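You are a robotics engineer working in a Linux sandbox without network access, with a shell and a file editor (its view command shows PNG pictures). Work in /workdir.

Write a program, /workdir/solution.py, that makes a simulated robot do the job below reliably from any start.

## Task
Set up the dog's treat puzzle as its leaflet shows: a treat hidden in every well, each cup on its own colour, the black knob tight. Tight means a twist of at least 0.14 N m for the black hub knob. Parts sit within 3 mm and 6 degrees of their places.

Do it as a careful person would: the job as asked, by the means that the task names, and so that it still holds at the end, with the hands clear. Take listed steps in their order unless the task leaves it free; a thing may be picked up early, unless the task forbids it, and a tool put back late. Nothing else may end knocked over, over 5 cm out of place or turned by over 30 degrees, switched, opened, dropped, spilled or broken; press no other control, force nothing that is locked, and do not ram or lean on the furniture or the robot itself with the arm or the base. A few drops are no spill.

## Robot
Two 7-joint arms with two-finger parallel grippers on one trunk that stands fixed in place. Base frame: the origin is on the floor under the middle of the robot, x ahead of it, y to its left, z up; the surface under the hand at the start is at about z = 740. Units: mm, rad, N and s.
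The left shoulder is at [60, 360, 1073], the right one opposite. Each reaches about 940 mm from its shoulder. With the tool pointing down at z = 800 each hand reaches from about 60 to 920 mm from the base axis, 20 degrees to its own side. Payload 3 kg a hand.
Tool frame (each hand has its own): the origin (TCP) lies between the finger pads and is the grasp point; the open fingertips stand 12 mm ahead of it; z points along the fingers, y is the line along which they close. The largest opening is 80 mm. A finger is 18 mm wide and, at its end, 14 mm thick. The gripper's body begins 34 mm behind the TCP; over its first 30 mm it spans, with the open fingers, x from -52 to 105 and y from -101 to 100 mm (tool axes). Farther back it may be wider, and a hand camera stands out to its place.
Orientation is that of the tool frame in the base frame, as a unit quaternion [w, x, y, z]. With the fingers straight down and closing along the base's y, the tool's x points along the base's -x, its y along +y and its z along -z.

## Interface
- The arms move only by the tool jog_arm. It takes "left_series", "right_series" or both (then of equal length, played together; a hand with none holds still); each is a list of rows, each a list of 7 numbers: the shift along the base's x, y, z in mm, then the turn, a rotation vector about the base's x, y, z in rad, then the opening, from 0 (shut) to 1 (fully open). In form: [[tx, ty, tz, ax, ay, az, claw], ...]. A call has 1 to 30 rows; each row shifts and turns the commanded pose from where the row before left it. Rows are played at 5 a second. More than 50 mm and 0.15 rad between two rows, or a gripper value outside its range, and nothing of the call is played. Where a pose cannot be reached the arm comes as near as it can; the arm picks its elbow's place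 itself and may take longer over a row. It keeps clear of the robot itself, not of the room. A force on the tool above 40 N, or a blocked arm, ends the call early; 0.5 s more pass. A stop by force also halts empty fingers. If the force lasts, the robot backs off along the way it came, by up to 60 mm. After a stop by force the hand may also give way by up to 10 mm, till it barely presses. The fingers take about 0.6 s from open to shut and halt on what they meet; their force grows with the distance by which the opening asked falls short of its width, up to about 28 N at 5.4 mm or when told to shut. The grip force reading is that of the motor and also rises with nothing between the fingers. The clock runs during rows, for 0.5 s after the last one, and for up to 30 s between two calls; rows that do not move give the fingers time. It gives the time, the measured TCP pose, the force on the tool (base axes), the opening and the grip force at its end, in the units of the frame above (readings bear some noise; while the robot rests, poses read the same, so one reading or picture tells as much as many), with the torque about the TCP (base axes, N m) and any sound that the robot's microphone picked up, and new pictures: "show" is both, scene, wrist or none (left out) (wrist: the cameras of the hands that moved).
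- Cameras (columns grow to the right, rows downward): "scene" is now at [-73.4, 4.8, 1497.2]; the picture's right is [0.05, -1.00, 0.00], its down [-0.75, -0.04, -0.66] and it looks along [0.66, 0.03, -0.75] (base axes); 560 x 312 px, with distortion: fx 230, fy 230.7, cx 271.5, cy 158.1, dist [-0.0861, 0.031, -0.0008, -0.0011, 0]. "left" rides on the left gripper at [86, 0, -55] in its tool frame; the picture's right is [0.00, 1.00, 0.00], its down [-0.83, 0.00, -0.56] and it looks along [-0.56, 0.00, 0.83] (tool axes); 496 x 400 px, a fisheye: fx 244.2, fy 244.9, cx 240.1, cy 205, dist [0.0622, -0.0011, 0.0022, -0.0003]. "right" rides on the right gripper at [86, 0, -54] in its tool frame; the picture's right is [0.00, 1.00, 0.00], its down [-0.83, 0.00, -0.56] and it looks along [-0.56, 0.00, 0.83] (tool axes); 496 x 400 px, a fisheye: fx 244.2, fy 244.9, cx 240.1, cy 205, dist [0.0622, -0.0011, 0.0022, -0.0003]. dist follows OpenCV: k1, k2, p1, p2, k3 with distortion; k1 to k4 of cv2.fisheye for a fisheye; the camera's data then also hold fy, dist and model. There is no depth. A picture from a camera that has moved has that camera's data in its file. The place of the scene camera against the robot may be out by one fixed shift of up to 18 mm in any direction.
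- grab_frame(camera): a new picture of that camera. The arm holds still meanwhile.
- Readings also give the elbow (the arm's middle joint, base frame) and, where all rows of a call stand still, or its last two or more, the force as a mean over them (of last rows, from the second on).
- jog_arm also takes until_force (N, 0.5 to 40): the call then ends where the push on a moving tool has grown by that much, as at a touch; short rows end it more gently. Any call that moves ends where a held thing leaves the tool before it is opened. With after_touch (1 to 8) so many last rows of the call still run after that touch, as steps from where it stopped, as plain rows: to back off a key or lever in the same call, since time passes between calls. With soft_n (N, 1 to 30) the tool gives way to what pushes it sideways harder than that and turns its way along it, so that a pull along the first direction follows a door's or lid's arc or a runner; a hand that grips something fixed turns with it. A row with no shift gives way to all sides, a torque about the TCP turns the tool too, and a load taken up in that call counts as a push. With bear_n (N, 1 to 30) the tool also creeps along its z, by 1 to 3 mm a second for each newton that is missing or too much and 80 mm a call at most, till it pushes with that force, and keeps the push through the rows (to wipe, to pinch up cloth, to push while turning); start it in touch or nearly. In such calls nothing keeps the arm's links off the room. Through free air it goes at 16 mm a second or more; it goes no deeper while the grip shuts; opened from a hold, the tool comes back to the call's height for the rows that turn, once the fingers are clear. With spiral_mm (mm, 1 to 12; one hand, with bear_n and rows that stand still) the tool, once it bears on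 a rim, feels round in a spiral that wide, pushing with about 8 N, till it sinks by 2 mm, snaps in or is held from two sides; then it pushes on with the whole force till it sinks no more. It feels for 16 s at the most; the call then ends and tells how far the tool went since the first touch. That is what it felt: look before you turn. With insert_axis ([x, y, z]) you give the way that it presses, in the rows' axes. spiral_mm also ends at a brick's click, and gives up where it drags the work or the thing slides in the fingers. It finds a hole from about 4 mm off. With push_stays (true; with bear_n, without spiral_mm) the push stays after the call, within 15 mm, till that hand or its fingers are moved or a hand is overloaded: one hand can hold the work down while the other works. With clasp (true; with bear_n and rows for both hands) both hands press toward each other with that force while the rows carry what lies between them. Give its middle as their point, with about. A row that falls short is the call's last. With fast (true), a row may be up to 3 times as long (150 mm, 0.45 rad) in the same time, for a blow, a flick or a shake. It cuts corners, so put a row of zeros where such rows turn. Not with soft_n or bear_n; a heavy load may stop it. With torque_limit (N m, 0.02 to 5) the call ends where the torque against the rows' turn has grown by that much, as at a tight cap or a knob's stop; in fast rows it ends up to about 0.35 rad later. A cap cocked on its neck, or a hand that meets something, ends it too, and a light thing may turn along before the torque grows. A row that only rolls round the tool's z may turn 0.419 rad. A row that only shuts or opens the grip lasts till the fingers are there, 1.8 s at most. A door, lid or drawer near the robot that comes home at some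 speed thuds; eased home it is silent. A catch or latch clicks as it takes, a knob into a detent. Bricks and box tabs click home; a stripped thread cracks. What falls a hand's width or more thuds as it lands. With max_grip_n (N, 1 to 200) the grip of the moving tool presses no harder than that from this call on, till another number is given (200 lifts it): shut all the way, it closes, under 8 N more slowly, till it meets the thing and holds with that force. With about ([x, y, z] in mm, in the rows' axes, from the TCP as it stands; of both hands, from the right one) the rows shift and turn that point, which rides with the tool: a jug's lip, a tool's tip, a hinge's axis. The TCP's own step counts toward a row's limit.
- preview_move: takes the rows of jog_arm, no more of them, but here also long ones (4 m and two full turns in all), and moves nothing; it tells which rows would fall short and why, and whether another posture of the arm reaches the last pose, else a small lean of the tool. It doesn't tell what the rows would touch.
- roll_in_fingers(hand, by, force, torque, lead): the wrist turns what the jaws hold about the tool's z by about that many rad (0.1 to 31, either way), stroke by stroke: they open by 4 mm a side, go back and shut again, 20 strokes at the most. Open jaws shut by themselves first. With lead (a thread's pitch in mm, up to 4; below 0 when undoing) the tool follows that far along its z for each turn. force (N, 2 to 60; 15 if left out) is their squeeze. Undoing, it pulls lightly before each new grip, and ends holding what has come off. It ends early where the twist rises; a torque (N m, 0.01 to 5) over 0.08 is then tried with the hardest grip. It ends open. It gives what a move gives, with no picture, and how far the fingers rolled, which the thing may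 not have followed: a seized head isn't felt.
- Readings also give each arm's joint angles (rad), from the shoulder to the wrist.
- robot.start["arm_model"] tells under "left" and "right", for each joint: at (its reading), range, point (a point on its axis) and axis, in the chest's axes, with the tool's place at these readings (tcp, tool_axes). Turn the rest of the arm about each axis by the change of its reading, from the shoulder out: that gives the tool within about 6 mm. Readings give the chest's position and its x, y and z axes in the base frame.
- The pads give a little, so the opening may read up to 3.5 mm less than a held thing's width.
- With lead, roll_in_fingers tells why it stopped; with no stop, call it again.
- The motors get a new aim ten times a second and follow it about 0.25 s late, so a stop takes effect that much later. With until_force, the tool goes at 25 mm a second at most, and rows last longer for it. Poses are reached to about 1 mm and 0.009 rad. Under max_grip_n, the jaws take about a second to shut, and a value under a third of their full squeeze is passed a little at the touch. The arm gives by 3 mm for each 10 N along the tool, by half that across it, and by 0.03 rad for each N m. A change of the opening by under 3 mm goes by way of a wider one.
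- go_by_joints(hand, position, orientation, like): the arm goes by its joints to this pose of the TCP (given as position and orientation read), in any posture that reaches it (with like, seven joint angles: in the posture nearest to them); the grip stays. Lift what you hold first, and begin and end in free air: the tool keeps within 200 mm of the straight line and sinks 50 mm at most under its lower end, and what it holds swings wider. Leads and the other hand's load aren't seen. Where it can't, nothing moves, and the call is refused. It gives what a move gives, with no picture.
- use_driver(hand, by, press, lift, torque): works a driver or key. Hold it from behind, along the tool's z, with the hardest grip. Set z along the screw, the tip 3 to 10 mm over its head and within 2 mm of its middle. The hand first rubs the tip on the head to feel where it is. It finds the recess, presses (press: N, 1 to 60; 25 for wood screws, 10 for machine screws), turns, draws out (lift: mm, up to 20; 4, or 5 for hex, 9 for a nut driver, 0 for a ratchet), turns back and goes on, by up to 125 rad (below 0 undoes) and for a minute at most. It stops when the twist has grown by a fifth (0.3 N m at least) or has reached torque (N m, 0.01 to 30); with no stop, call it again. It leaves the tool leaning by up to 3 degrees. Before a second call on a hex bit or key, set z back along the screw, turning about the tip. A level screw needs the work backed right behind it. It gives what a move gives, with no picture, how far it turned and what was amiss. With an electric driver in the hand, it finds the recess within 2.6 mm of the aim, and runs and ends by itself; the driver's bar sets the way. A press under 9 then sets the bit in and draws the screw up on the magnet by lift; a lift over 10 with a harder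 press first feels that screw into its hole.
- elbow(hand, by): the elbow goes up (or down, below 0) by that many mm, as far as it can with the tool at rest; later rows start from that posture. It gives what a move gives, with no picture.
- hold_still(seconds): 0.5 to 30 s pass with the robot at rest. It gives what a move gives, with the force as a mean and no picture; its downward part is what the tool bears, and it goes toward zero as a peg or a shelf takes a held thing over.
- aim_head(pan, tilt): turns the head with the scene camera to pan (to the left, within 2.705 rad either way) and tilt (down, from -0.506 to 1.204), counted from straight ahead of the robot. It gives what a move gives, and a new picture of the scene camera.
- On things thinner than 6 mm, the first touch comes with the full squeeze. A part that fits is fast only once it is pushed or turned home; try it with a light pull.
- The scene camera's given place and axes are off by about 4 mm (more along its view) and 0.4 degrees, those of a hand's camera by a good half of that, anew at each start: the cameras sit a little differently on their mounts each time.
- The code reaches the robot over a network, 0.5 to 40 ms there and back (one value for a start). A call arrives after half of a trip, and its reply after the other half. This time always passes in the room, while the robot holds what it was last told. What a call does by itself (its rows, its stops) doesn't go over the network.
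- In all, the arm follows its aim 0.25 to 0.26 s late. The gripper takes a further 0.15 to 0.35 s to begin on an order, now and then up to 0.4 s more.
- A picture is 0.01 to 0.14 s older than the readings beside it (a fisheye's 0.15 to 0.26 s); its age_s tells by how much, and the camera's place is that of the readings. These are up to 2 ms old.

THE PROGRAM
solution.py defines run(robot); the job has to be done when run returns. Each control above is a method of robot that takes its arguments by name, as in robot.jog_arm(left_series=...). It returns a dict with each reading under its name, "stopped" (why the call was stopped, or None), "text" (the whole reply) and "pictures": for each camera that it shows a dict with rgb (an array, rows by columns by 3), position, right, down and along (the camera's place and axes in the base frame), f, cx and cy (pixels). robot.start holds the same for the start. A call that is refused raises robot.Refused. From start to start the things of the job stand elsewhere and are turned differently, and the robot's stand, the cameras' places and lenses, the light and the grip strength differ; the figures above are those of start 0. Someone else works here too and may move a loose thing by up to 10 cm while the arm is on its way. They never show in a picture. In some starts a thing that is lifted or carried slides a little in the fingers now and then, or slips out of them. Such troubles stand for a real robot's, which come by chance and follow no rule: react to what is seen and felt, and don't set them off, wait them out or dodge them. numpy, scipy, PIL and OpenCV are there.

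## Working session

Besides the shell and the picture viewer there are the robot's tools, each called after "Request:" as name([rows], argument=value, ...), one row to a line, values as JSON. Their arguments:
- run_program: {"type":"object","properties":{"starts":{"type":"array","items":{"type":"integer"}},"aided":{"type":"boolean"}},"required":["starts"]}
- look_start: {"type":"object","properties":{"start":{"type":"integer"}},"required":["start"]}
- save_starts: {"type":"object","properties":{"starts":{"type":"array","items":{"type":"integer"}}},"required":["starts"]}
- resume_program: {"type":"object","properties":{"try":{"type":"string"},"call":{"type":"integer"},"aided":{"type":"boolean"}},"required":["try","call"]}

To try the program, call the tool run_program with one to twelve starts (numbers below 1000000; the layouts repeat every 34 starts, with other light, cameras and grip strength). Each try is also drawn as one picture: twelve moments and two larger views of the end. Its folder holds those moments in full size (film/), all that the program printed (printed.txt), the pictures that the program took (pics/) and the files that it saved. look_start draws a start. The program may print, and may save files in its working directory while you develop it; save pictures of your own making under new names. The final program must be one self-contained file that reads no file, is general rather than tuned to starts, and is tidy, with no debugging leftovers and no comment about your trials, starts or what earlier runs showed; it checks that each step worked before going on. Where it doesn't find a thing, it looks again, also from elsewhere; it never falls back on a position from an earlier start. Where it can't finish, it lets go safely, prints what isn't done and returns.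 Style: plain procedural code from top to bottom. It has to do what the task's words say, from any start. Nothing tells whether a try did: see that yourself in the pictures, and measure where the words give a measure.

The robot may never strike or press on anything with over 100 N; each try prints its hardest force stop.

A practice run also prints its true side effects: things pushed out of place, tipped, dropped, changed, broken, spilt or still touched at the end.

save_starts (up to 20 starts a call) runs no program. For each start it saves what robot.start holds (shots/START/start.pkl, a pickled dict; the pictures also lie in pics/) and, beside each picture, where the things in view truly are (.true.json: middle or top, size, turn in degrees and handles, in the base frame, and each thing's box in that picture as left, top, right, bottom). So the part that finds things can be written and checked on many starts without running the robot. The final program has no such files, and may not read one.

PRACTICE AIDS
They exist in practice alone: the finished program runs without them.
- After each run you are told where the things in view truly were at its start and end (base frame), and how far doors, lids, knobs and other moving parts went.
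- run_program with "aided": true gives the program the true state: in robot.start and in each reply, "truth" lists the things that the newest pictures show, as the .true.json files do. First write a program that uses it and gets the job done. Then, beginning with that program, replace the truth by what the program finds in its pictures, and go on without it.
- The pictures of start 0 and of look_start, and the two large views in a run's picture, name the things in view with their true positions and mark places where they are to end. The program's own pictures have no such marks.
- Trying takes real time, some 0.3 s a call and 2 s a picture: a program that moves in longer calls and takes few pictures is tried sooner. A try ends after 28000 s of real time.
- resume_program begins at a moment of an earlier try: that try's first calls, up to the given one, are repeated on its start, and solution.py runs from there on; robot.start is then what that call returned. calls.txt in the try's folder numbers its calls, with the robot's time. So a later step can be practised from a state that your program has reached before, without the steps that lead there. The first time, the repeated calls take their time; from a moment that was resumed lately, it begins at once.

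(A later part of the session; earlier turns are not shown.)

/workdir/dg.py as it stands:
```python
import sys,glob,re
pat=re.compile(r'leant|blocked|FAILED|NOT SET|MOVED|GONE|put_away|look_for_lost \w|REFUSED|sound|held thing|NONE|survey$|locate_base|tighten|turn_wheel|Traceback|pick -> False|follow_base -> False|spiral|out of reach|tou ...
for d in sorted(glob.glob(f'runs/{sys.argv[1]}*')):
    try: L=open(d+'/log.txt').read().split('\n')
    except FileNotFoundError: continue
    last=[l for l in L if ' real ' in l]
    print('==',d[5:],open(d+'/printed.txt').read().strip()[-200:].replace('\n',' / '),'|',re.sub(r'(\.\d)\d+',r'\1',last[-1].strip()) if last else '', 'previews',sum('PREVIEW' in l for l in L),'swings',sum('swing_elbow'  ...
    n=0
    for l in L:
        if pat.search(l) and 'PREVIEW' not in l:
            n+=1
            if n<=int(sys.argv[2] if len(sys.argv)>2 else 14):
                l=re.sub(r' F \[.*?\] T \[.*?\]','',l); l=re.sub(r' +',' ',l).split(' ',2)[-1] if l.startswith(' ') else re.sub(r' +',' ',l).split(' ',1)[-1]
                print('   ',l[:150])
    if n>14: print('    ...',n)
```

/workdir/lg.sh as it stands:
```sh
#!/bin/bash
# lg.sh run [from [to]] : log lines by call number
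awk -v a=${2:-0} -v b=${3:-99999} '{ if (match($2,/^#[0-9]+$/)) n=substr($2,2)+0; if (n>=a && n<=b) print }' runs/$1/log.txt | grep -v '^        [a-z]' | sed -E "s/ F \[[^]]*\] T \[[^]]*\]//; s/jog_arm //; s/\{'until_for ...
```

```bash
cd /workdir; python3 dg.py 020 9
```

```text
== 020_start139 The puzzle is set up. | 1244.3 #770 real 2068.9 cpu 223.3 room 46.9 previews 0 swings 5 relays 0
    #98 unwind left ([-211.8 44.4 6.6] l32 y16.1) [0.974, 0.668, -0.216, 2.299, 0.97, -0.337, 0.113]
    #146 unwind right ([-229.6 -72.7 4. ] l15 y44.8) [0.415, 0.576, 0.162, 2.246, -0.276, 0.077, 0.03]
    #435 > jog_arm {'bear_n': 5, 'spiral_mm': 2.5, 'insert_axis': [0, 0, -1]} [-50.3 -94.5 25.9] w 17.1 | STOP the left tool went since the first touch: [
    #528 > jog_arm {} [ 8.1 -95.6 25.2] w 31.5 | STOP stops so far: 1, the hardest at 40 N / stopped in row 1 (right hand): the force on the tool passed i
    #535 unwind right ([ -16.8 -179. 77.3] l40 y-65.9) [0.527, 0.733, -0.082, 1.71, 1.656, 0.01, -0.017]
== 020_start140 The puzzle is set up. | 1428.5 #942 real 2358.2 cpu 313.1 room 19.6 previews 0 swings 7 relays 1
    #111 > jog_arm {} [-14.2 100.1 66.1] w 0.0 | STOP stopped in row 9 (left hand): the held thing left the tool; the commanded pose is now the measured o
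    #111 travel -> FAILED left ([50. 94.9 66.9] l0 y-60.0) ([-14.2 100.1 66.1] l1 y-64.8) [0.595, 0.585, -0.187, 1.873, 0.157, 0.709, -0.813]
    #111 look_for_lost left
    #237 > jog_arm {} [-91.7 154.7 67.5] w 0.3 | STOP stopped in row 8 (right hand): the held thing left the tool; the commanded pose is now the measured 
    #237 travel -> FAILED right ([-0.5 27.8 66.5] l0 y75.0) ([-91.7 154.7 67.5] l0 y93.8) [0.569, 0.834, 0.297, 1.447, -0.29, 0.901, -0.682]
    #237 look_for_lost right
    #408 unwind right ([-219.9 64.6 -0.9] l30 y-1.5) [1.623, 0.744, -0.723, 2.271, -0.407, 0.023, 1.539]
    #609 > jog_arm {'bear_n': 5, 'spiral_mm': 2.5, 'insert_axis': [0, 0, -1]} [ 7.9 91.8 23.6] w 21.9 | None the right tool went since the first touch: [-
    #609 insert -> INSERT FAILED
== 020_start142 The puzzle is set up. | 1324.0 #800 real 2070.8 cpu 200.7 room 23.1 previews 0 swings 3 relays 0
    #200 inspect -> right GONE treat([-236. -16.8 -28. ] l0 y0.0) s1.87 err[47.3 61.4 0. ] t0 y-40.0
    #422 > jog_arm {'bear_n': 5, 'spiral_mm': 2.5, 'insert_axis': [0, 0, -1]} [-47.2 -95. 25.2] w 17.6 | STOP the right tool went since the first touch: [
    #478 > jog_arm {'bear_n': 5, 'spiral_mm': 2.5, 'insert_axis': [0, 0, -1]} [ 8.7 92.9 25.9] w 22.1 | STOP the right tool went since the first touch: [-
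    #532 reseat [12 -95 6] [-0.3 -0.5 3.4]
    #532 unwind right ([-48.1 -55.6 92.2] l40 y88.4) [0.583, 0.682, -0.236, 1.943, -0.508, -0.194, -0.557]
    #556 > jog_arm {'bear_n': 5, 'spiral_mm': 2.5, 'insert_axis': [0, 0, -1]} [ 11.5 -96.7 26.4] w 22.3 | STOP the right tool went since the first touch: 
    #564 unwind right ([ -6.2 -167.3 93. ] l40 y-46.8) [0.134, 0.675, 0.126, 1.976, -0.115, -0.201, 1.141]
== 020_start144 The puzzle is set up. | 1183.9 #776 real 1949.5 cpu 219.4 room 35.2 previews 0 swings 2 relays 0
    #170 unwind left ([-212.8 71.2 6.8] l35 y-11.4) [1.285, 0.667, -0.532, 2.573, 0.428, -0.419, 0.286]
    #203 still_there -> MOVED [98 99 0] fill0.00 err[-3.5 47.1 0.1] t0 y-72.0
    #203 pick -> False w39.8 None
    #209 inspect -> left GONE treat([-227.1 -58.1 -28. ] l0 y0.0) s2.03 err[-3.5 47.1 0.1] t0 y-72.0
== 020_start146 The puzzle is set up. | 1400.1 #830 real 2282.6 cpu 314.6 room 67.2 previews 0 swings 5 relays 2
    #270 unwind left ([-218.8 -96.1 1.2] l45 y-177.0) [0.703, 0.435, 0.063, 2.416, -2.032, 0.632, -0.393]
    #287 unwind left ([-241.8 -35.3 25.5] l30 y-75.1) [0.67, 0.274, -0.031, 2.552, 1.883, 0.342, -2.499]
    #362 unwind right ([-239.5 41. 27.6] l31 y90.0) [0.309, 0.827, 0.599, 2.032, -0.515, 0.028, -0.394]
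    #763 unwind right ([-73. -38.2 71.3] l30 y60.5) [0.586, 0.667, 0.201, 1.911, 0.501, 0.082, -0.829]
== 020_start147 The puzzle is set up. | 1250.3 #791 real 2122.8 cpu 246.7 room 26.9 previews 0 swings 5 relays 0
    #743 unwind right ([-213.9 -238. 16.7] l17 y57.5) [0.735, 0.408, -0.562, 2.621, -0.812, -0.176, 0.061]
== 020_start148 Stopped: a knob couldn't be brought to its place. / Not done: 1 x knob not in place, 1 x green cup not in place, 1 x yellow cup not in place, 1 x red cup not in place, the knob not tight. | 1533.9 #734 real 3180.0 cpu 1122.3 room 18.1 previews 0 swings 6 relays 1
    #641 check -> NOT SET knob (0, 0, 30)
    #647 make_plan -> NONE
    #647 make_plan -> NONE
    #675 make_plan -> NONE
    #675 make_plan -> NONE
    #681 make_plan -> NONE
    #681 make_plan -> NONE
    #687 make_plan -> NONE
    #687 make_plan -> NONE
    ... 22
== 020_start149 The puzzle is set up. | 1193.5 #773 real 2062.5 cpu 223.1 room 26.5 previews 0 swings 2 relays 0
    #245 unwind right ([-213.2 -147.1 3.7] l15 y-15.0) [0.731, 0.438, -0.326, 2.477, -0.757, 0.059, 1.463]
    #623 reseat [12 -95 6] [-0.5 0.3 2.9]
    #623 unwind left ([ -75.8 -113.9 76.8] l40 y-124.7) [0.798, 0.771, -0.229, 1.798, -0.721, -0.161, -0.731]
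== 020_start152 The puzzle is set up. | 1226.8 #817 real 2118.5 cpu 251.4 room 38.0 previews 0 swings 4 relays 0
    #558 > jog_arm {} [18. 71.6 68.5] w 0.0 | STOP stopped in row 11 (left hand): the held thing left the tool; the commanded pose is now the measured one
    #558 travel -> FAILED left ([ 0.9 0. 67.5] l0 y-75.1) ([18. 71.6 68.5] l0 y-75.0) [0.187, 0.628, 0.195, 1.794, -0.178, 0.731, -0.831]
    #558 look_for_lost left
    #582 > jog_arm {} [22.7 93.7 70.6] w 0.1 | STOP stopped in row 8 (left hand): the held thing left the tool; the commanded pose is now the measured one
    #582 travel -> FAILED left ([ 0.8 0.2 67.6] l0 y-75.1) ([22.7 93.7 70.6] l3 y-77.0) [0.098, 0.614, 0.244, 1.829, -0.148, 0.689, -0.934]
    #582 look_for_lost left
== 020_start160 The puzzle is set up. | 1278.1 #794 real 2129.5 cpu 264.3 room 20.8 previews 0 swings 6 relays 1
    #324 unwind left ([-215.1 -96.9 -0.7] l29 y1.1) [1.562, 0.745, -0.648, 2.18, -0.403, 0.098, 1.522]
    #410 unwind left ([-214.8 206.8 15.6] l12 y-140.9) [0.607, 0.305, -0.361, 2.697, -0.874, -0.063, -1.309]
== 020_start162 The puzzle is set up. | 1311.1 #853 real 2151.5 cpu 243.3 room 41.3 previews 0 swings 4 relays 0
    #133 still_there -> MOVED [98 99 0] fill0.00 err[-37.3 73. -0.1] t0 y98.0
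    #133 pick -> False w39.7 None
    #139 inspect -> left GONE treat([-160.7 -187. -19. ] l0 y0.0) s2.03 err[-37.3 73. -0.1] t0 y98.0
    #168 > jog_arm {} [ -8.3 -150.3 64.7] w 0.0 | STOP stopped in row 10 (left hand): the held thing left the tool; the commanded pose is now the measured
    #168 travel -> FAILED left ([ 50. -94.7 66.4] l0 y-74.9) ([ -8.3 -150.3 64.7] l0 y-79.7) [0.293, 0.867, 0.291, 1.393, -0.269, 0.925, -0.74]
    #168 look_for_lost left
    #493 > jog_arm {'bear_n': 5, 'spiral_mm': 2.5, 'insert_axis': [0, 0, -1]} [-50. -94.6 25.2] w 17.4 | STOP the left tool went since the first touch: [-
    #590 > jog_arm {'bear_n': 5, 'spiral_mm': 2.5, 'insert_axis': [0, 0, -1]} [ 9.5 -94.4 25.1] w 21.5 | STOP the right tool went since the first touch: [
    #598 reseat [12 -95 6] [-0.5 0.4 2.5]
== 020_start163 ught to its place. / Not done: 1 x peg not in place, 1 x wheel not in place, 1 x knob not in place, 1 x green cup not in place, 1 x yellow cup not in place, 1 x red cup not in place, the knob not tight. | 2822.2 #1885 real 4502.5 cpu 627.8 room 18.2 previews 0 swings 5 relays 12
    #326 make_plan -> NONE
    #346 unwind left ([-212.4 40.4 -1.1] l30 y0.8) [0.89, 0.579, -0.197, 2.562, 0.572, -0.445, 0.187]
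    #496 > jog_arm {'bear_n': 5, 'spiral_mm': 2.5, 'insert_axis': [0, 0, -1]} [ -56.4 -100.4 27.8] w 17.7 | STOP the left tool went since the first touch:
    #531 still_there -> MOVED [82 75 0] fill0.02 err[29.4 63.8 -0.1] t180 y-46.0
    #531 pick -> False w41.4 None
    #537 inspect -> left GONE peg([-136. -234.9 -5. ] l0 y0.0) s1.75 err[29.4 63.8 -0.1] t180 y-46.0
    #537 survey
    #669 > jog_arm {'bear_n': 5, 'spiral_mm': 2.5, 'insert_axis': [0, 0, -1]} [ 8. -103.1 29.6] w 20.7 | STOP the left tool went since the first touch: [-
    #669 insert -> INSERT FAILED
    ... 120
```

```bash
cd /workdir; W=250 ./lg.sh 020_start148 595 676 | grep -v 'offset_of -> [tcp]\|PREVIEW' | head -40; echo; W=330 ./lg.sh 020_start163 525 720 | grep -v 'offset_of -> [tc]\|PREVIEW\|follow_base\|swing' | head -60
```

```text
#597 still_there -> [ 0.2 0. -0.5] err[ 0.3 0.9 -1.2] t0 y-46.0 [97 98 94] fill0.93
#603 pick -> True w28.6 [knob ([0.5 0. 6.7] l0 y-105.0)]
#606 check_hold -> ([-1.9 0.3 7.1] l0 y-105.0) pitch-0.5 err[ 1. -1.6 -1.2] t0 y-16.0 [54] [86] [87] [5]
#606 follow_base -> True [704.7 2.6 775.8] y-0.08 [77]
#610 > uf4 [-0.6 0.8 43.3] w 28.1 TOUCH 
#610 lower -> -0.8 ([-0.6 0.4 37. ] l0 y29.9) xy[ 0.8 -1.5]
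#610 screw_home left [0 0 30] 7.0
#611 > roll_in_fingers {'hand': 'left', 'by': 3, 'force': 20, 'torque': 0.2, 'lead': 1.2} [-3.2 5.4 45.7] w 0.0 | STOP fingers rolled: 2.967 / strokes: 2 / stopped: the grip shut on nothing
#614 > roll_in_fingers {'hand': 'left', 'by': 31, 'force': 20, 'torque': 0.2, 'lead': 1.2} [-3.1 2.1 43. ] w 14.4 | None fingers rolled: 17.628 / strokes: 7
#617 > roll_in_fingers {'hand': 'left', 'by': 31, 'force': 20, 'torque': 0.2, 'lead': 1.2} [-4.9 3. 40.3] w 14.2 | None fingers rolled: 15.708 / strokes: 6
#620 > roll_in_fingers {'hand': 'left', 'by': 31, 'force': 20, 'torque': 0.2, 'lead': 1.2} [-6.5 3.5 36.6] w 14.1 | STOP fingers rolled: 3.386 / strokes: 4 / stopped: it turns too hard, or the strokes slip, at about 0.16 N m
#623 > roll_in_fingers {'hand': 'left', 'by': 31, 'force': 20, 'torque': 0.2, 'lead': 1.2} [-8.8 7.1 39.9] w 14.2 | None fingers rolled: 18.326 / strokes: 7
#632 follow_base -> True [695.4 9.4 775.8] y-4.84 [78 76]
#632 offset_of -> knob None [ 5 14] fill0.93 goal-true err[ 37.4 -50.6 20.8] t177 y0.0
#635 follow_base -> True [695.4 9.4 775.8] y-4.80 [77 79]
#635 offset_of -> knob None [14 0] fill0.93 goal-true err[ 37.4 -50.6 20.8] t177 y0.0
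#638 follow_base -> True [695.5 9.1 775.8] y-4.81 [79 78]
#638 offset_of -> knob None [0 8] fill0.93 goal-true err[ 37.5 -50.9 20.8] t177 y0.0
#641 follow_base -> True [695.2 9.2 775.8] y-4.84 [77 73]
#641 offset_of -> knob None [9 6] fill0.93 goal-true err[ 37.2 -50.8 20.8] t177 y0.0
#641 check -> NOT SET knob (0, 0, 30)
#641 bring knob [ 0. 0. 37.] barred 0
#641 make_plan -> left ([-45.1 57.2 21.1] l17 y-72.1) o40 [([-20.2 200. -18.5] l0 y0.0) [-15 -7.5 0 7.5 15]]
#647 inspect -> left knob([-46.6 58. 8.4] l4 y-64.4) s1.90 err[ 0.6 0.3 -0.8] t177 y0.0
#647 make_plan -> NONE
#647 bring knob [ 0. 0. 37.] barred 0
#647 make_plan -> NONE
#653 inspect -> left knob([-46.4 58.8 13.4] l7 y72.3) s1.84 err[0.9 1. 4.2] t177 y0.0
#653 make_plan -> left ([-46.1 60.4 22.7] l14 y-77.5) o48 [([-20.2 200. -18.5] l0 y0.0) [-15 -7.5 0 7.5 15]]
#656 still_there -> [ 0. -0.1 -0. ] err[0.9 0.9 4.2] t177 y0.0 [73 88 59] fill0.79
#661 pick -> True w28.5 [knob ([0.3 0. 9.1] l7 y-150.0)]
#662 put_down left ([-20.2 200. -18.5] l0 y90.0) ([-20.2 200. -18.5] l0 y0.0)
#664 check_hold -> ([-1.6 0.2 12.3] l8 y-150.0) pitch-8.0 err[ 0.4 -1.9 2.1] t174 y17.0 [41] [60] [59] [12]
#667 > uf2 [-21.9 202.9 -4.4] w 28.5 TOUCH 
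#667 lower -> 2.2 ([-20.2 200. -18.5] l0 y90.0) xy[0.2 0.1]
#669 bring knob [ 0. 0. 37.] barred 0
#675 inspect -> left knob([-19.7 202.8 -19.3] l1 y-110.2) s2.01 err[ 0.6 0.1 -0.5] t180 y17.0
#675 make_plan -> NONE
#675 bring knob [ 0. 0. 37.] barred 0
#675 make_plan -> NONE

#528 inspect -> left peg([-136. -234.9 -5. ] l0 y0.0) s1.75 err[ 0.4 -0.2 -0.1] t0 y6.0
#528 make_plan -> left ([-136. -234.9 12.5] l0 y-105.0) o41 None
#531 still_there -> MOVED [82 75 0] fill0.02 err[29.4 63.8 -0.1] t180 y-46.0
#531 pick -> False w41.4 None
#531 bring peg [12 95 6] barred 1
#537 inspect -> left GONE peg([-136. -234.9 -5. ] l0 y0.0) s1.75 err[29.4 63.8 -0.1] t180 y-46.0
#537 search peg
#537 survey
#592 update -> 
#592 survey -> None
#592 bring peg [12 95 6] barred 1
#598 inspect -> right peg([ 172.2 -257.6 -14. ] l0 y0.0) s2.03 err[ 0.6 0.1 -0.1] t0 y-75.0
#598 make_plan -> right ([ 170.5 -259.3 3.1] l22 y45.0) o41 None
#601 still_there -> [0.1 0. 0.6] err[0.7 0.1 0.6] t0 y-75.0 [88 88 66] fill0.97
#607 pick -> True w21.8 [peg ([ 4.7 0. 16.4] l23 y45.0)]
#611 check_hold -> ([ 4.7 -0.6 16.3] l23 y45.0) pitch-22.5 err[ 1.1 -1. 0.9] t1 y-105.0 [36] [38] [32] [17]
#614 lower -> -0.1 ([10.4 86.7 9. ] l0 y-31.0) xy[-0.2 0.8]
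#623 offset_of -> peg ([-0.6 0.7 1.9] l1 y-0.0) [89 97] fill0.99 goal-true err[ 1.2 -0.4 -0.1] t0 y-105.0
#623 bring peg [ 12 -95 6] barred 1
#635 inspect -> left peg([-165.2 -299.4 -13.8] l2 y0.0) s1.81 err[ 0.3 -0.7 -8.9] t180 y-46.0
#635 make_plan -> left ([-164.5 -299.4 3.7] l2 y-90.0) o41 None
#638 still_there -> [-0. 0.3 -0.4] err[ 0.3 -0.4 -9.3] t180 y-46.0 [57 83 36] fill0.58
#644 pick -> True w20.9 [peg ([-0.1 0. 17.5] l0 y-90.0)]
#657 check_hold -> ([ 0. 0.2 17.6] l0 y-90.0) pitch-0.0 err[ 0.1 -0.5 -9.6] t178 y13.0 [21] [27] [28] [15]
#661 > uf4 [ 7.6 -102.5 29.6] w 20.9 TOUCH 
#661 lower -> 6.0 ([ 7.8 -102.4 6. ] l0 y59.0) xy[-0.2 0. ]
#668 > uf4 [ 8.4 -102.1 30.4] w 20.9 TOUCH 
#668 lower -> 6.8 ([ 7.8 -102.4 6. ] l0 y59.0) xy[0.6 0.5]
#669 > {'bear_n': 5, 'spiral_mm': 2.5, 'insert_axis': [0, 0, -1]} [ 8. -103.1 29.6] w 20.7 | STOP the left tool went since the first touch: [-0.7, -0.8, -0.7] / stopped in row 3 (left hand): it sank and bears again, or is held from two sides; the commanded pose is now the measured one
#669 insert -> INSERT FAILED
#681 check_hold -> ([ 0.3 0.1 17.8] l0 y-90.0) pitch-0.1 err[-0.1 0.3 -9.6] t178 y13.0 [29] [30] [29] [30]
#681 locate_base left
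#695 > uf4 [ 8.4 -101.5 30.2] w 20.7 TOUCH 
#695 lower -> 6.4 ([ 7.7 -102.1 6. ] l0 y59.2) xy[0.4 0.9]
#700 > uf4 [ 8.4 -103. 30. ] w 20.7 TOUCH 
#700 lower -> 6.2 ([ 7.7 -102.1 6. ] l0 y59.2) xy[ 0.3 -0.6]
#701 > {'bear_n': 5, 'spiral_mm': 2.5, 'insert_axis': [0, 0, -1]} [ 8.4 -103. 29.7] w 20.7 | STOP the left tool went since the first touch: [0.1, -0.1, -0.2] / stopped in row 3 (left hand): it sank and bears again, or is held from two sides; the commanded pose is now the measured one
#701 insert -> INSERT FAILED
#713 check_hold -> ([ 0.6 0.1 17.9] l0 y-90.0) pitch-0.1 err[-0.2 0.5 -9.9] t176 y13.0 [28] [30] [30] [15]
#713 locate_base left
```

```bash
cd /workdir; grep -h '#61[01] ' runs/020_start148/log.txt | cut -c1-420; echo; for f in runs/01[78]*/log.txt runs/020*/log.txt; do grep -B6 "'by': 3," $f | grep -E "check_hold|uf4|until_force|lower|'by': 3," | sed -E "s/.*check_hold -> \((\[[^]]*\]).*(err\[[^]]*\]).*/H\1 \2/; s/.*until_force': 4\} (\[[^]]*\]) F (\[[^]]*\]).*/T\1 F\2/; s/.*lower -> (\S+) .*(xy.*)/L\1 \2/; s/.*1.2\} (\[[^]]*\]).* w (\S+).*/R\1 w\2/" | tr -s ' ' | tr '\n' ' '; echo; done
```

```text
 818.9 #610    > jog_arm {'until_force': 4} [-0.6  0.8 43.3] F [2.0, -3.5, -3.7] T [-0.01, -0.05, 0.0] w 28.1 | STOP TOUCH 
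 818.9 #610   lower -> -0.8 ([-0.6  0.4 37. ] l0 y29.9) xy[ 0.8 -1.5]
 818.9 #610 screw_home left [0 0 30] 7.0
 839.4 #611  > roll_in_fingers {'hand': 'left', 'by': 3, 'force': 20, 'torque': 0.2, 'lead': 1.2} [-3.2  5.4 45.7] F [0.3, 0.8, 0.2] T [-0.03, 0.0, -0.02] w 0.0 | STOP fingers rolled: 2.967 / strokes: 2 / stopped: the grip shut on nothing

H[-0.7 -0.2 7.1] err[-0.2 -0.2 -0.5] T[ 0.3 1.1 44. ] F[1.6, 0.2, -0.2] L-0.1 xy[-0.1 0.1] R[ 0.8 1.1 43.7] w43.9 
H[-0.4 0.5 7.3] err[-0. -0.7 -0.1] T[ 0.5 -1. 44.5] F[0.4, 0.8, -0.3] L0.2 xy[ 0.4 -0.6] R[ 0.6 -0. 44. ] w45.2 
H[-0.3 -0.4 7.2] err[ 0.2 -0.1 -0.7] T[-2.9 8.3 43.9] F[0.4, 0.8, 0.2] L-0.3 xy[-0.9 0.5] R[-2.8 8.3 43.6] w42.7 
H[-0.2 0.1 6.4] err[ 0.5 -0.2 -0.8] T[-0.2 3.6 43.1] F[0.8, -0.5, 0.4] L-0.3 xy[-0. 0.2] R[-0.2 3.7 42.6] w45.6 

H[-0.5 0.6 6.8] err[ 0.4 0.2 -1.1] T[-0.5 0.5 43.9] F[0.0, -0.6, 0.2] L0.1 xy[ 0.3 -0. ] R[-0.4 -0.2 43. ] w44.2 
H[-0.3 -0.2 7.6] err[-0.3 -0.9 -0.5] T[-1.1 -0.2 46.4] F[1.2, -0.2, 0.4] L1.8 xy[ 0.7 -0.6] R[-1.1 0.9 46.2] w43.9 
H[-0.2 0.2 6.7] err[ 0.3 0. -0.4] T[-0.4 0.7 43.7] F[-0.1, -0.3, 0.2] L-0.0 xy[-0.4 0.4] R[-0.4 0.3 43.3] w45.6 
H[-1.5 0.4 7.4] err[ 1.2 -0.2 -1.1] T[-1.3 0.7 43.8] F[1.0, 0.7, -0.4] L-0.6 xy[ 0. -1.] R[-0.4 -0.7 42.7] w43.7 
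H[-1.5 0.5 7.9] err[ 0.4 2. -1.5] T[ 0. -1.3 46.4] F[-0.5, 0.4, -0.3] L1.5 xy[0.3 0.2] R[-1.3 -1.2 45.9] w45.8 
H[-0.5 0. 6.9] err[-0.2 -0.1 -1.2] T[-1. 1.3 43.2] F[-1.2, 0.0, -0.1] L-0.7 xy[ 0.2 -0.2] R[-1.3 0.6 42.9] w44.5 
H[-1.5 -0.2 7.9] err[ 0.5 -0.9 -1.2] T[-0.6 1. 44.2] F[-0.3, -0.2, -0.6] L-0.6 xy[ 0.3 -0.6] R[-0.7 0.1 43.3] w43.2 
H[-0.4 0.1 7.1] err[-0.6 0.9 -0.3] T[-0.4 0.6 43.5] F[-0.9, 1.0, 0.7] L-0.6 xy[ 0.1 -0.1] R[-0. -0.2 43. ] w45.1 

H[-1.6 0.3 7.7] err[ 0.4 -1.2 -1.1] T[-0.9 0.8 43.9] F[0.7, -1.6, 1.3] L-0.8 xy[-0.2 -0.9] R[-0.9 0.4 43.7] w45.3 
H[0.6 0.4 7. ] err[ 0.1 0. -0.1] T[-1.8 -2.5 44. ] F[0.2, 0.2, 0.5] L0.0 xy[-0.2 0.1] R[-1.9 -2.1 43.3] w44.3 
H[-0.2 0.1 7.5] err[ 0.6 -0.1 0.1] T[-1. 0.2 45.1] F[1.2, 0.1, 0.5] L0.6 xy[-0.6 0.2] R[-1. -0.2 44. ] w43.1 
H[-1. -0.2 7.2] err[-0.3 -1.4 -0.4] T[ 0.6 0.3 43.8] F[-0.5, -0.3, -0.2] L-0.4 xy[ 0.9 -0.8] R[ 0.9 1.1 43.2] w44.2 
H[-0.3 -0.2 7.2] err[ 0.1 -0.9 -1.3] T[ 0.4 0.5 43.5] F[-0.8, -0.1, -1.0] L-0.7 xy[ 0.3 -0.1] R[ 0.8 0.7 42.8] w45.5 
H[-0.2 0. 7.4] err[ 0.9 -0.3 -0.8] T[-0.3 -0. 43.7] F[0.0, 0.0, -0.9] L-0.7 xy[-0.3 -0.5] R[-0.5 0.4 43.4] w44.5 
H[-1.9 0.3 7.1] err[ 1. -1.6 -1.2] T[-0.6 0.8 43.3] F[2.0, -3.5, -3.7] L-0.8 xy[ 0.8 -1.5] R[-3.2 5.4 45.7] w0.0 
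H[-0.5 0.5 6.7] err[0.6 0.1 0.2] T[-0.8 0.7 43.6] F[1.5, 0.0, -0.2] L-0.1 xy[ 0.1 -0.1] R[-0.9 0.2 43.2] w45.3 
H[-0.4 -0.2 7.2] err[-0.5 -0.1 -0.8] T[-0.1 0.1 43.9] F[0.4, -0.2, 0.6] L-0.3 xy[ 0.4 -0.2] R[-0.9 0. 43.3] w45.2 
H[0.6 0.3 7.3] err[ 0.3 0.4 -0.9] T[-0.2 1.1 43.9] F[1.0, 0.3, 0.7] L-0.4 xy[-0.5 0.1] R[-0.3 -0.2 43.5] w45.0 
H[ 0.3 -0.3 6.7] err[-0.4 0.4 -0.8] T[ 0.3 -0.3 43.1] F[0.3, 0.0, 0.1] L-0.6 xy[ 0.3 -0.2] R[ 0.2 -0.2 42.7] w45.5 
```

```bash
cd /workdir && ls && wc -l src/*.py && cat src/a_shapes.py src/b_motion.py
```

```text
camlib.py
chk.py
col1.py
data
devlib.py
dg.py
e1.py
ed.py
fit0.py
fk.py
lay.py
lg.sh
log.txt
m1.py
old
pics
rl.py
runs
shots
solution.py
src
start0
t1.py
t10.py
t11.py
t12.py
t13.py
t14.py
t15.py
t16.py
t17.py
t18.py
t19.py
t2.py
t20.py
t21.py
t22.py
t23.py
t24.py
t25.py
t26.py
t27.py
t28.py
t29.py
t3.py
t4.py
t5.py
t6.py
t7.py
t8.py
t9.py
truthlib.py
view
vw.py
  227 src/a_shapes.py
  239 src/b_motion.py
   78 src/c_camera.py
  186 src/d_fit.py
  148 src/e_find.py
  223 src/f_survey.py
  212 src/g_plan.py
  164 src/h_handle.py
  292 src/i_steps.py
   97 src/z_dev.py
   19 src/z_exp.py
 1885 total
"""Set up the dog's treat puzzle as its leaflet shows.

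The program finds the puzzle's base, calibrates both hand cameras on it and surveys the table. It then
takes the leaflet's steps in order: treats, covers, pegs, wheel, knob, cups. Each part is measured by
fitting its outline to close pictures, gripped where the hand has room, set in by touch and looked at again.

Lengths are in mm, angles in rad. A pose is a pair (position, rotation matrix) in the robot's frame.
"""
from contextlib import suppress
from functools import lru_cache
from itertools import islice

import cv2
import numpy as np
from numpy.linalg import norm
from scipy.spatial.transform import Rotation

S = {}  # what is known: the robot, its last reading, the base's pose, the parts


class Stuck(Exception):
    """A step can't be done."""


# ---------------------------------------------------------------- poses

X, Y, Z = np.eye(3)
DOWN = np.diag([-1.0, 1.0, -1.0])
DEG = np.pi / 180


def turn(vector):
    return cv2.Rodrigues(np.asarray(vector, float))[0]


def turn_vector(R):
    return Rotation.from_matrix(R).as_rotvec()


def wrap(angle, period=2 * np.pi):
    return (angle + period / 2) % period - period / 2


def to_world(pose, points):
    return np.asarray(points, float) @ pose[1].T + pose[0]


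def to_local(pose, points):
    return (np.asarray(points, float) - pose[0]) @ pose[1]


def compose(outer, inner):
    return to_world(outer, inner[0]), outer[1] @ inner[1]


def inverse(pose):
    return -pose[0] @ pose[1], pose[1].T


def shifted(pose, shift):
    return pose[0] + shift, pose[1]


def lean_and_yaw(R):
    """Split a rotation into a turn about the vertical and the lean (a rotation vector) that follows it."""
    axis = np.array([-R[1, 2], R[0, 2], 0])
    lean = (axis / norm(axis) if norm(axis) > 1e-9 else X) * np.arctan2(norm(axis), R[2, 2])
    flat = turn(-lean) @ R
    return lean, np.arctan2(flat[1, 0], flat[0, 0])


def tilt_of(pose):
    return np.arccos(np.clip(pose[1][2, 2], -1, 1))


# ---------------------------------------------------------------- shapes
# A shape is a list of convex pieces; a piece is its corner points and whether it is round.

def lathe(profile, x=0.0, y=0.0):
    a = np.arange(32) * np.pi / 16
    return np.concatenate([np.c_[x + r * np.cos(a), y + r * np.sin(a), np.full(32, z)] for r, z in profile]), True


def block(xs, ys, zs):
    return np.array([[x, y, z] for x in xs for y in ys for z in zs], float), False


def plate(profile, cut):
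    return np.array([[sx * a, sy * b, z] for x, y, z in profile for sx in (1, -1) for sy in (1, -1)
                     for a, b in ((x, y - cut), (x - cut, y))], float), False


# The parts in the leaflet's order, each about its middle and standing as it is to end.
CUP = [lathe([(22, -17), (22, -8), (20, 11.6), (13.5, 16.6)])]
SHAPE = {
    'treat': [lathe([(10, -8), (11, -6.5), (11, 5.0), (9.5, 7.4)])],
    'cover': [plate([(24.8, 20.8, -15), (24.8, 20.8, -9.3)], 4),
              plate([(11.7, 8.8, -9), (11.7, 8.8, 13.2), (9.7, 6.8, 14.7)], 2)],
    'peg': [lathe([(5.8, -22), (5.8, -8)]), lathe([(10.6, -8), (11.3, 14.7), (6, 22)])],
    'wheel': [lathe([(49, -10), (49, -4)]), lathe([(13.7, -4), (13.7, 10)]),
              block((-4, 4), (29, 46), (-4, 7)), block((-4, 4), (-46, -29), (-4, 7))],
    'knob': [lathe([(15, -8.5), (15, 2.6), (11.6, 7.6)])],
    'green': CUP, 'yellow': CUP, 'red': CUP}
CUPS = 'green', 'yellow', 'red'
NAME = {kind: kind + ' cup' * (kind in CUPS) for kind in SHAPE}
COUNT = dict(treat=7, cover=2, peg=2, wheel=1, knob=1, green=1, yellow=1, red=1)
HEIGHT = dict(treat=16, cover=30, peg=44, wheel=20, knob=17, green=34, yellow=34, red=34)
WIDTH = dict(treat=22, cover=18, peg=23, wheel=28, knob=30, green=43, yellow=43, red=43)  # where it is gripped

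# The base, from the middle of its deck; x points the way that the covers slide shut.
BOARD_Z, TABLE_Z, TRACK_Y = -27, -36, 95
RING_WELLS = [(75, 0), (-69.6, -34), (-69.6, 34)]
OPEN_WELLS = [(50, TRACK_Y), (50, -TRACK_Y), (0, 29), (0, -29)]
WELLS = OPEN_WELLS + RING_WELLS
PEG_HOLES = [(12, TRACK_Y), (12, -TRACK_Y)]
RINGS = [lathe([(17.5, 0), (17.5, 6)], *at) for at in RING_WELLS]
RAILS = [block((-12, 85), (y + 15 * s, y + 27 * s), (7, 10)) for y in (TRACK_Y, -TRACK_Y) for s in (1, -1)]
WALLS = [block((-100, 85), (y + 22 * s, y + 27 * s), (0, 7)) for y in (TRACK_Y, -TRACK_Y) for s in (1, -1)]
POST = lathe([(5, 0), (5, 20), (4, 32)])
BODY = block((-103, 103), (-128, 128), (BOARD_Z, 0))
TUNNELS = [block((-12, 85), (y - 27, y + 27), (0, 10)) for y in (TRACK_Y, -TRACK_Y)]  # no room for fingers in there

# What stands round the base, from where the base is first seen.
TABLE_HEIGHT = 740  # over the floor, roughly
TABLE = block((-455, 310), (-430, 430), (-200, TABLE_Z))
BOARD = block((-196.5, 136.5), (-400, 400), (TABLE_Z, BOARD_Z))
HOLDERS = [lathe([(11, BOARD_Z), (11, BOARD_Z + 14)], -30, y) for y in (-215, -285)]
FRIDGE = block((-450, 400), (505, 1100), (-750, 1100))
PANEL = block((234, 900), (440, 1100), (-750, 1100))  # the wall that stands out beyond the fridge
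LEAFLET = block((0, 315), (-211, 211), (-250, 0))
LEAFLET_POSE = np.array([148.0, 0, TABLE_Z]), turn(-54 * DEG * Y)

# The robot.
HANDS = ('left', 'right')
SIDE = dict(left=1, right=-1)
CAMERA = np.array([86.0, 0, -55])


def grid(xs, ys, zs):
    return np.stack(np.meshgrid(xs, ys, zs), -1).reshape(-1, 3)


@lru_cache
def finger_points(opening):
    rows = ((12, 14), (6, 14), (0, 15), (-8, 17), (-16, 22), (-25, 26), (-34, 28))
    one = np.concatenate([grid(np.linspace(-9, 9, 4), opening / 2 + np.linspace(0, t, 4), [z]) for z, t in rows])
    return np.concatenate([one, one * [1, -1, 1]])


@lru_cache
def hand_points(opening):
    """Points on the fingers, the gripper's body, the box and the camera on it, and the wrist, in the tool frame."""
    span = np.linspace(-101, 101, 21)
    return np.concatenate([
        finger_points(opening), grid([-20, -7, 7, 20], span, [-34]), grid([-25, 25], span, [-55, -78, -100]),
        grid([-52, -41, -30], [-21, -7, 7, 21], [-40, -61, -82]), grid([45, 60], [0], [-66]),
        np.array([91, 0, -62]) + grid([-11, 0, 11], [-13, 0, 13], [-9, 9]) @ turn(-34 * DEG * Y).T,
        lathe([(50, -110), (58, -150), (62, -200)])[0][::3]])


def corners_of(kind, pose):
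    return to_world(pose, np.concatenate([piece[0] for piece in SHAPE[kind]]))


def solids_of(parts):
    return [(part['pose'], piece) for part in parts for piece in SHAPE[part['kind']]]


def on_base(place):
    return to_world(S['base'], place), S['base'][1]


def leaflet():
    return [(compose(S['bench'], LEAFLET_POSE), LEAFLET)]


def fridge():
    return [(S['bench'], FRIDGE), (S['bench'], PANEL)]


def ground():
    """What a part can rest on, as solids: pairs of a pose and a piece."""
    return ([(S['bench'], piece) for piece in [TABLE, BOARD] + HOLDERS]
            + [(S['base'], piece) for piece in [BODY, POST] + RINGS + WALLS + TUNNELS])


def obstacles():
    return boxed(ground() + leaflet() + fridge() + solids_of(S['parts']))


def boxed(solids):
    """The boxes and cylinders round solids, as arrays: middles, axes, half sizes, which are round."""
    low, high = (np.array([limit(piece[0], 0) for _, piece in solids]) for limit in (np.min, np.max))
    return (np.array([to_world(pose, middle) for (pose, _), middle in zip(solids, (low + high) / 2)]),
            np.array([pose[1] for pose, _ in solids]), (high - low) / 2, np.array([piece[1] for _, piece in solids]))


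def distances(points, middles, axes, halves, round_ones):
    """The signed distance from each box or cylinder to each point."""
    offset = np.abs((points - middles[:, None]) @ axes)
    offset[round_ones, :, :2] = np.hypot(offset[round_ones, :, :1], offset[round_ones, :, 1:2]) * [1, 0]
    x, y, z = np.moveaxis(offset - halves[:, None], 2, 0)
    outside = np.sqrt(np.maximum(x, 0) ** 2 + np.maximum(y, 0) ** 2 + np.maximum(z, 0) ** 2)
    return outside + np.minimum(np.maximum(np.maximum(x, y), z), 0)


def gap(points, boxes):
    """The least gap between a cloud of points and boxes, or 50 if there is more room than that."""
    middle = points.mean(0)
    near = distances(middle[None], *boxes)[:, 0] < norm(points - middle, axis=1).max() + 50
    return distances(points, *[array[near] for array in boxes]).min(initial=50)


def off_table(point):
    """How far a point lies beyond the table's edge; less than 0 within it."""
    low, high = TABLE[0].min(0), TABLE[0].max(0)
    return (np.abs(to_local(S['bench'], point) - (low + high) / 2) - (high - low) / 2)[:2].max()


def floor_at(points):
    """The height of the deck, the board or the table under points."""
    height = S['bench'][0][2] + TABLE_Z
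    for pose, piece in ((S['bench'], BOARD), (S['base'], BODY)):
        low, high = piece[0].min(0), piece[0].max(0)
        at = to_local(pose, points)[..., :2]
        height = np.where(np.all((at > low[:2]) & (at < high[:2]), axis=-1), pose[0][2] + high[2], height)
    return height


# ---------------------------------------------------------------- moving the arms

WRIST_RANGE = 142 * DEG
REST = np.array([-0.13, -0.62, 0.21, 2.18, 0.12, 1.57, 0.04])  # joint angles of an arm that is out of the way


def tool(hand):
    w, x, y, z = S['reading'][hand + '_orientation']
    return np.array(S['reading'][hand + '_position'], float), Rotation.from_quat([x, y, z, w]).as_matrix()


def shoulder(hand):
    return np.array([60.0, 360 * SIDE[hand], 1073])


def bearing(hand, point):
    away = point - shoulder(hand)
    return np.arctan2(away[1], away[0])


def middle_yaw(hand, point):
    """The tool's yaw with the last joint in the middle of its range."""
    return bearing(hand, point) - SIDE[hand] * 45 * DEG


def wrist_turn(hand, pose):
    return wrap(lean_and_yaw(pose[1] @ DOWN)[1] - middle_yaw(hand, pose[0]))


def spare_reach(hand, pose):
    """How much farther the arm could stretch at this pose."""
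    along = pose[1][:, 2]
    away = pose[0] - 207 * along - shoulder(hand)
    return 718 - np.hypot(norm(away - (away @ along) * along) - 88, away @ along)


def between(hand, start, end, step, turn_step=0.14):
    """Poses from start (left out) to end; the wrist turns the way that stays inside its range."""
    leans = [lean_and_yaw(pose[1] @ DOWN)[0] for pose in (start, end)]
    yaws = [middle_yaw(hand, pose[0]) + wrist_turn(hand, pose) for pose in (start, end)]
    angle = np.hypot(norm(leans[1] - leans[0]), yaws[1] - yaws[0]) + 0.3 * norm(leans[1] - leans[0])
    count = int(np.ceil(max(norm(end[0] - start[0]) / step, angle / turn_step, 1)))
    return [(start[0] + (end[0] - start[0]) * t,
             turn(leans[0] + (leans[1] - leans[0]) * t) @ turn(Z * (yaws[0] + (yaws[1] - yaws[0]) * t)) @ DOWN)
            for t in np.arange(1, count + 1) / count]


def path_through(hand, poses, step, turn_step=0.14):
    path = [tool(hand)]
    for pose in poses:
        path += between(hand, path[-1], pose, step, turn_step)
    return path


def rows_of(hand, path):
    return [[float(v) for v in (*(b[0] - a[0]), *turn_vector(b[1] @ a[1].T), S['opening'][hand] / 80)]
            for a, b in zip(path, path[1:])]


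def play(hand, path, rest=0, **options):
    """Play a path, then some rows at rest. Returns whether it ran to its end."""
    rows = rows_of(hand, path + path[-1:] * rest)
    for first in range(0, len(rows), 30):
        S['reading'] = S['robot'].jog_arm(**{hand + '_series': rows[first:first + 30]}, **options)
        if S['reading']['stopped']:
            return False
    return True


def move(hand, pose, step=40, **options):
    return play(hand, path_through(hand, [pose], step), **options)


def nudge(hand, shift, step=40, **options):
    return move(hand, shifted(tool(hand), shift), step, **options)


def set_opening(hand, opening):
    """Open or shut the fingers; returns their width."""
    S['opening'][hand] = opening
    play(hand, [tool(hand)], rest=1)
    return S['reading'][hand + '_grip_width']


def arm(hand, angles):
    """For rows of joint angles: a point on each joint's axis, those axes, the tool's place and its axes."""
    model, points, axes = S['robot'].start['arm_model'][hand], [], []
    shift = np.tile(S['reading']['chest position'], (len(angles), 1))
    R = np.tile(np.transpose(S['reading']['chest axes']), (len(angles), 1, 1))
    for point, axis, change in zip(model['point'], model['axis'], (angles - model['at']).T):
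        points.append(R @ point + shift)
        axes.append(R @ axis)
        R = R @ Rotation.from_rotvec(np.outer(change, axis)).as_matrix()
        shift = points[-1] - R @ point
    return np.stack(points, 1), np.stack(axes, 1), R @ model['tcp'] + shift, R @ np.transpose(model['tool_axes'])


def follow(hand, angles, pose):
    """The joint angles after a short step to a pose, moved as little as can be, and the way that leaves the tool be."""
    points, axes, place, R = arm(hand, angles)
    ways, gains, effects = np.linalg.svd(np.concatenate([np.cross(axes, place[:, None] - points) / 300, axes], 2))
    miss = np.c_[(pose[0] - place) / 300, turn_vector(pose[1] @ R.transpose(0, 2, 1))]
    change = np.einsum('nij,nj,njk,nk->ni', ways[..., :6], gains / (gains ** 2 + 1e-3), effects, miss)
    return angles + change, ways[..., 6]


def postures(hand):
    """The arm's joint angles, then those with the elbow swung ever farther to either side and the tool at rest."""
    found = [np.array([S['reading'][hand + '_joint angles']] * 2)]
    swing = follow(hand, found[0], tool(hand))[1] * [[1], [-1]]
    for _ in range(9):
        angles, way = follow(hand, found[-1] + 0.2 * swing, tool(hand))
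        swing = way * np.sign(np.sum(way * swing, 1, keepdims=True))
        found.append(angles)
    return np.concatenate(found)[1:]


def elbow_room(hand, angles):
    """For rows of joint angles, the gap between the forearm and the fridge."""
    points, axes = arm(hand, angles)[:2]
    balls = [np.linspace(points[:, 3] + side * axes[:, 3], points[:, 4] + side * axes[:, 5], 5) for side in (60, -60)]
    return distances(np.reshape(balls, (-1, 3)), *boxed(fridge())).reshape(-1, len(angles)).min(0) - 60


def rate_postures(hand, path):
    """Postures from which the arm may begin a path, and their costs: inf if it would lack room on the way."""
    track = [postures(hand)]
    for pose in path[1:]:
        track.append(follow(hand, track[-1], pose)[0])
    low, high = np.transpose(S['robot'].start['arm_model'][hand]['range'])
    spare = np.minimum(track[1:] - low, high - track[1:]).min(axis=(0, 2))
    room = elbow_room(hand, np.concatenate(track)).reshape(len(track), -1).min(0)
    costs = np.maximum(0, 20 - room) / 8 + 8 * np.maximum(0, 0.12 - spare) + 0.8 * track[-1][:, 2] ** 2
    costs[0] -= 0.4
    return track[0], np.where((room > -3) & (spare > -0.05), costs, np.inf)


def moving_points(hand):
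    """The hand and what it holds, in the tool frame."""
    points = [hand_points(max(S['opening'][hand], S['reading'][hand + '_grip_width']))]
    if S['held'][hand]:
        points.append(corners_of(*S['held'][hand]))
    return np.concatenate(points)


def raised(pose, points, over_deck):
    """The pose, lifted if need be till all the points are that high over the deck."""
    return shifted(pose, Z * max(0, S['base'][0][2] + over_deck - to_world(pose, points)[:, 2].min()))


def cleared(pose, points):
    """The pose, moved if need be till the points are above all the parts and off the fridge."""
    pose = raised(pose, points, 47)
    while gap(to_world(pose, points), boxed(fridge())) < 3:
        pose = shifted(pose, -8 * Y)
    return pose


def route(hand, end):
    """Poses that lead up, across above all the parts, round the leaflet if need be, and down."""
    start, points = tool(hand), moving_points(hand)
    for limit in (np.inf, 100, 40, -20):
        corners = [shifted(pose, -X * max(0, pose[0][0] - S['bench'][0][0] - limit)) for pose in (start, end)]
        across = [cleared(pose, points) for pose in corners[:1] + between(hand, *corners, 60, 0.4)]
        if all(gap(to_world(pose, points), boxed(leaflet())) > 15 for pose in across[1:-1]):
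            break
    poses = [raised(start, points, 47)] + across + [raised(end, points, 47)]
    return [a for a, b in zip(poses, poses[1:] + [end]) if norm(b[0] - a[0]) + 100 * norm(b[1] - a[1]) > 0.01] + [end]


def take_postures(hand, series, poses):
    """Go by the joints to each of the poses that the arm can take, in the posture nearest to the one given for it."""
    for angles, (position, R) in zip(series, poses):
        with suppress(S['robot'].Refused):
            S['reading'] = S['robot'].go_by_joints(hand=hand, like=angles.tolist(), position=position.tolist(),
                                                   orientation=np.roll(Rotation.from_matrix(R).as_quat(), 1).tolist())


def swing_elbow(hand, swing):
    """Take the arm through these postures, with the tool at rest above the parts."""
    move(hand, raised(tool(hand), moving_points(hand), 55))
    take_postures(hand, swing, [tool(hand)] * len(swing))


def unwind(hand):
    """Take the arm by its joints to its posture of rest, keeping the hand well above the parts."""
    points = moving_points(hand)
    move(hand, raised(tool(hand), points, 80))
    series = np.linspace(S['reading'][hand + '_joint angles'], REST, 8)[1:]
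    take_postures(hand, series, [raised(pose, points, 100) for pose in zip(*arm(hand, series)[2:])])


def take_turn(hand):
    """Get the other arm out of the way, and this one out of a posture in which its wrist is bent over."""
    if S['working'] not in (hand, None):
        park(S['working'])
    S['working'], angles = hand, S['reading'][hand + '_joint angles']
    if abs(angles[4]) > 1.5 or angles[5] < 0.1:
        unwind(hand)


def can_travel(hand, end):
    """Whether the arm can get to a pose."""
    take_turn(hand)
    path = path_through(hand, route(hand, end), 48)
    if rate_postures(hand, path)[1].min() == np.inf:
        return False
    rows = rows_of(hand, path[:-1:1 + len(path) // 20] + path[-1:])
    try:
        return 'fall short' not in S['robot'].preview_move(**{hand + '_series': rows})['text']
    except S['robot'].Refused:
        return False


def travel(hand, end, opening=None):
    """Go to a pose through free air, with the other arm out of the way. Returns whether the tool got there."""
    take_turn(hand)
    if opening is not None:
        S['opening'][hand] = opening
    for tries_left in (2, 1, 0):
        path = path_through(hand, route(hand, end), 31 if S['held'][hand] else 48)
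        starts, costs = rate_postures(hand, path)
        if np.argmin(costs) == 0 or not tries_left:
            break
        swing_elbow(hand, starts[np.argmin(costs):0:-6][::-1])
    if costs[0] < np.inf:
        play(hand, path, rest=3)
    return norm(tool(hand)[0] - end[0]) < 8 and norm(turn_vector(tool(hand)[1] @ end[1].T)) < 0.08


def park(hand):
    rest = next(zip(*arm(hand, REST[None])[2:]))
    if not travel(hand, rest):
        unwind(hand)
    if norm(tool(hand)[0] - rest[0]) > 100:
        raise Stuck(f"the {hand} arm can't get out of the way")
    S['working'] = None
```

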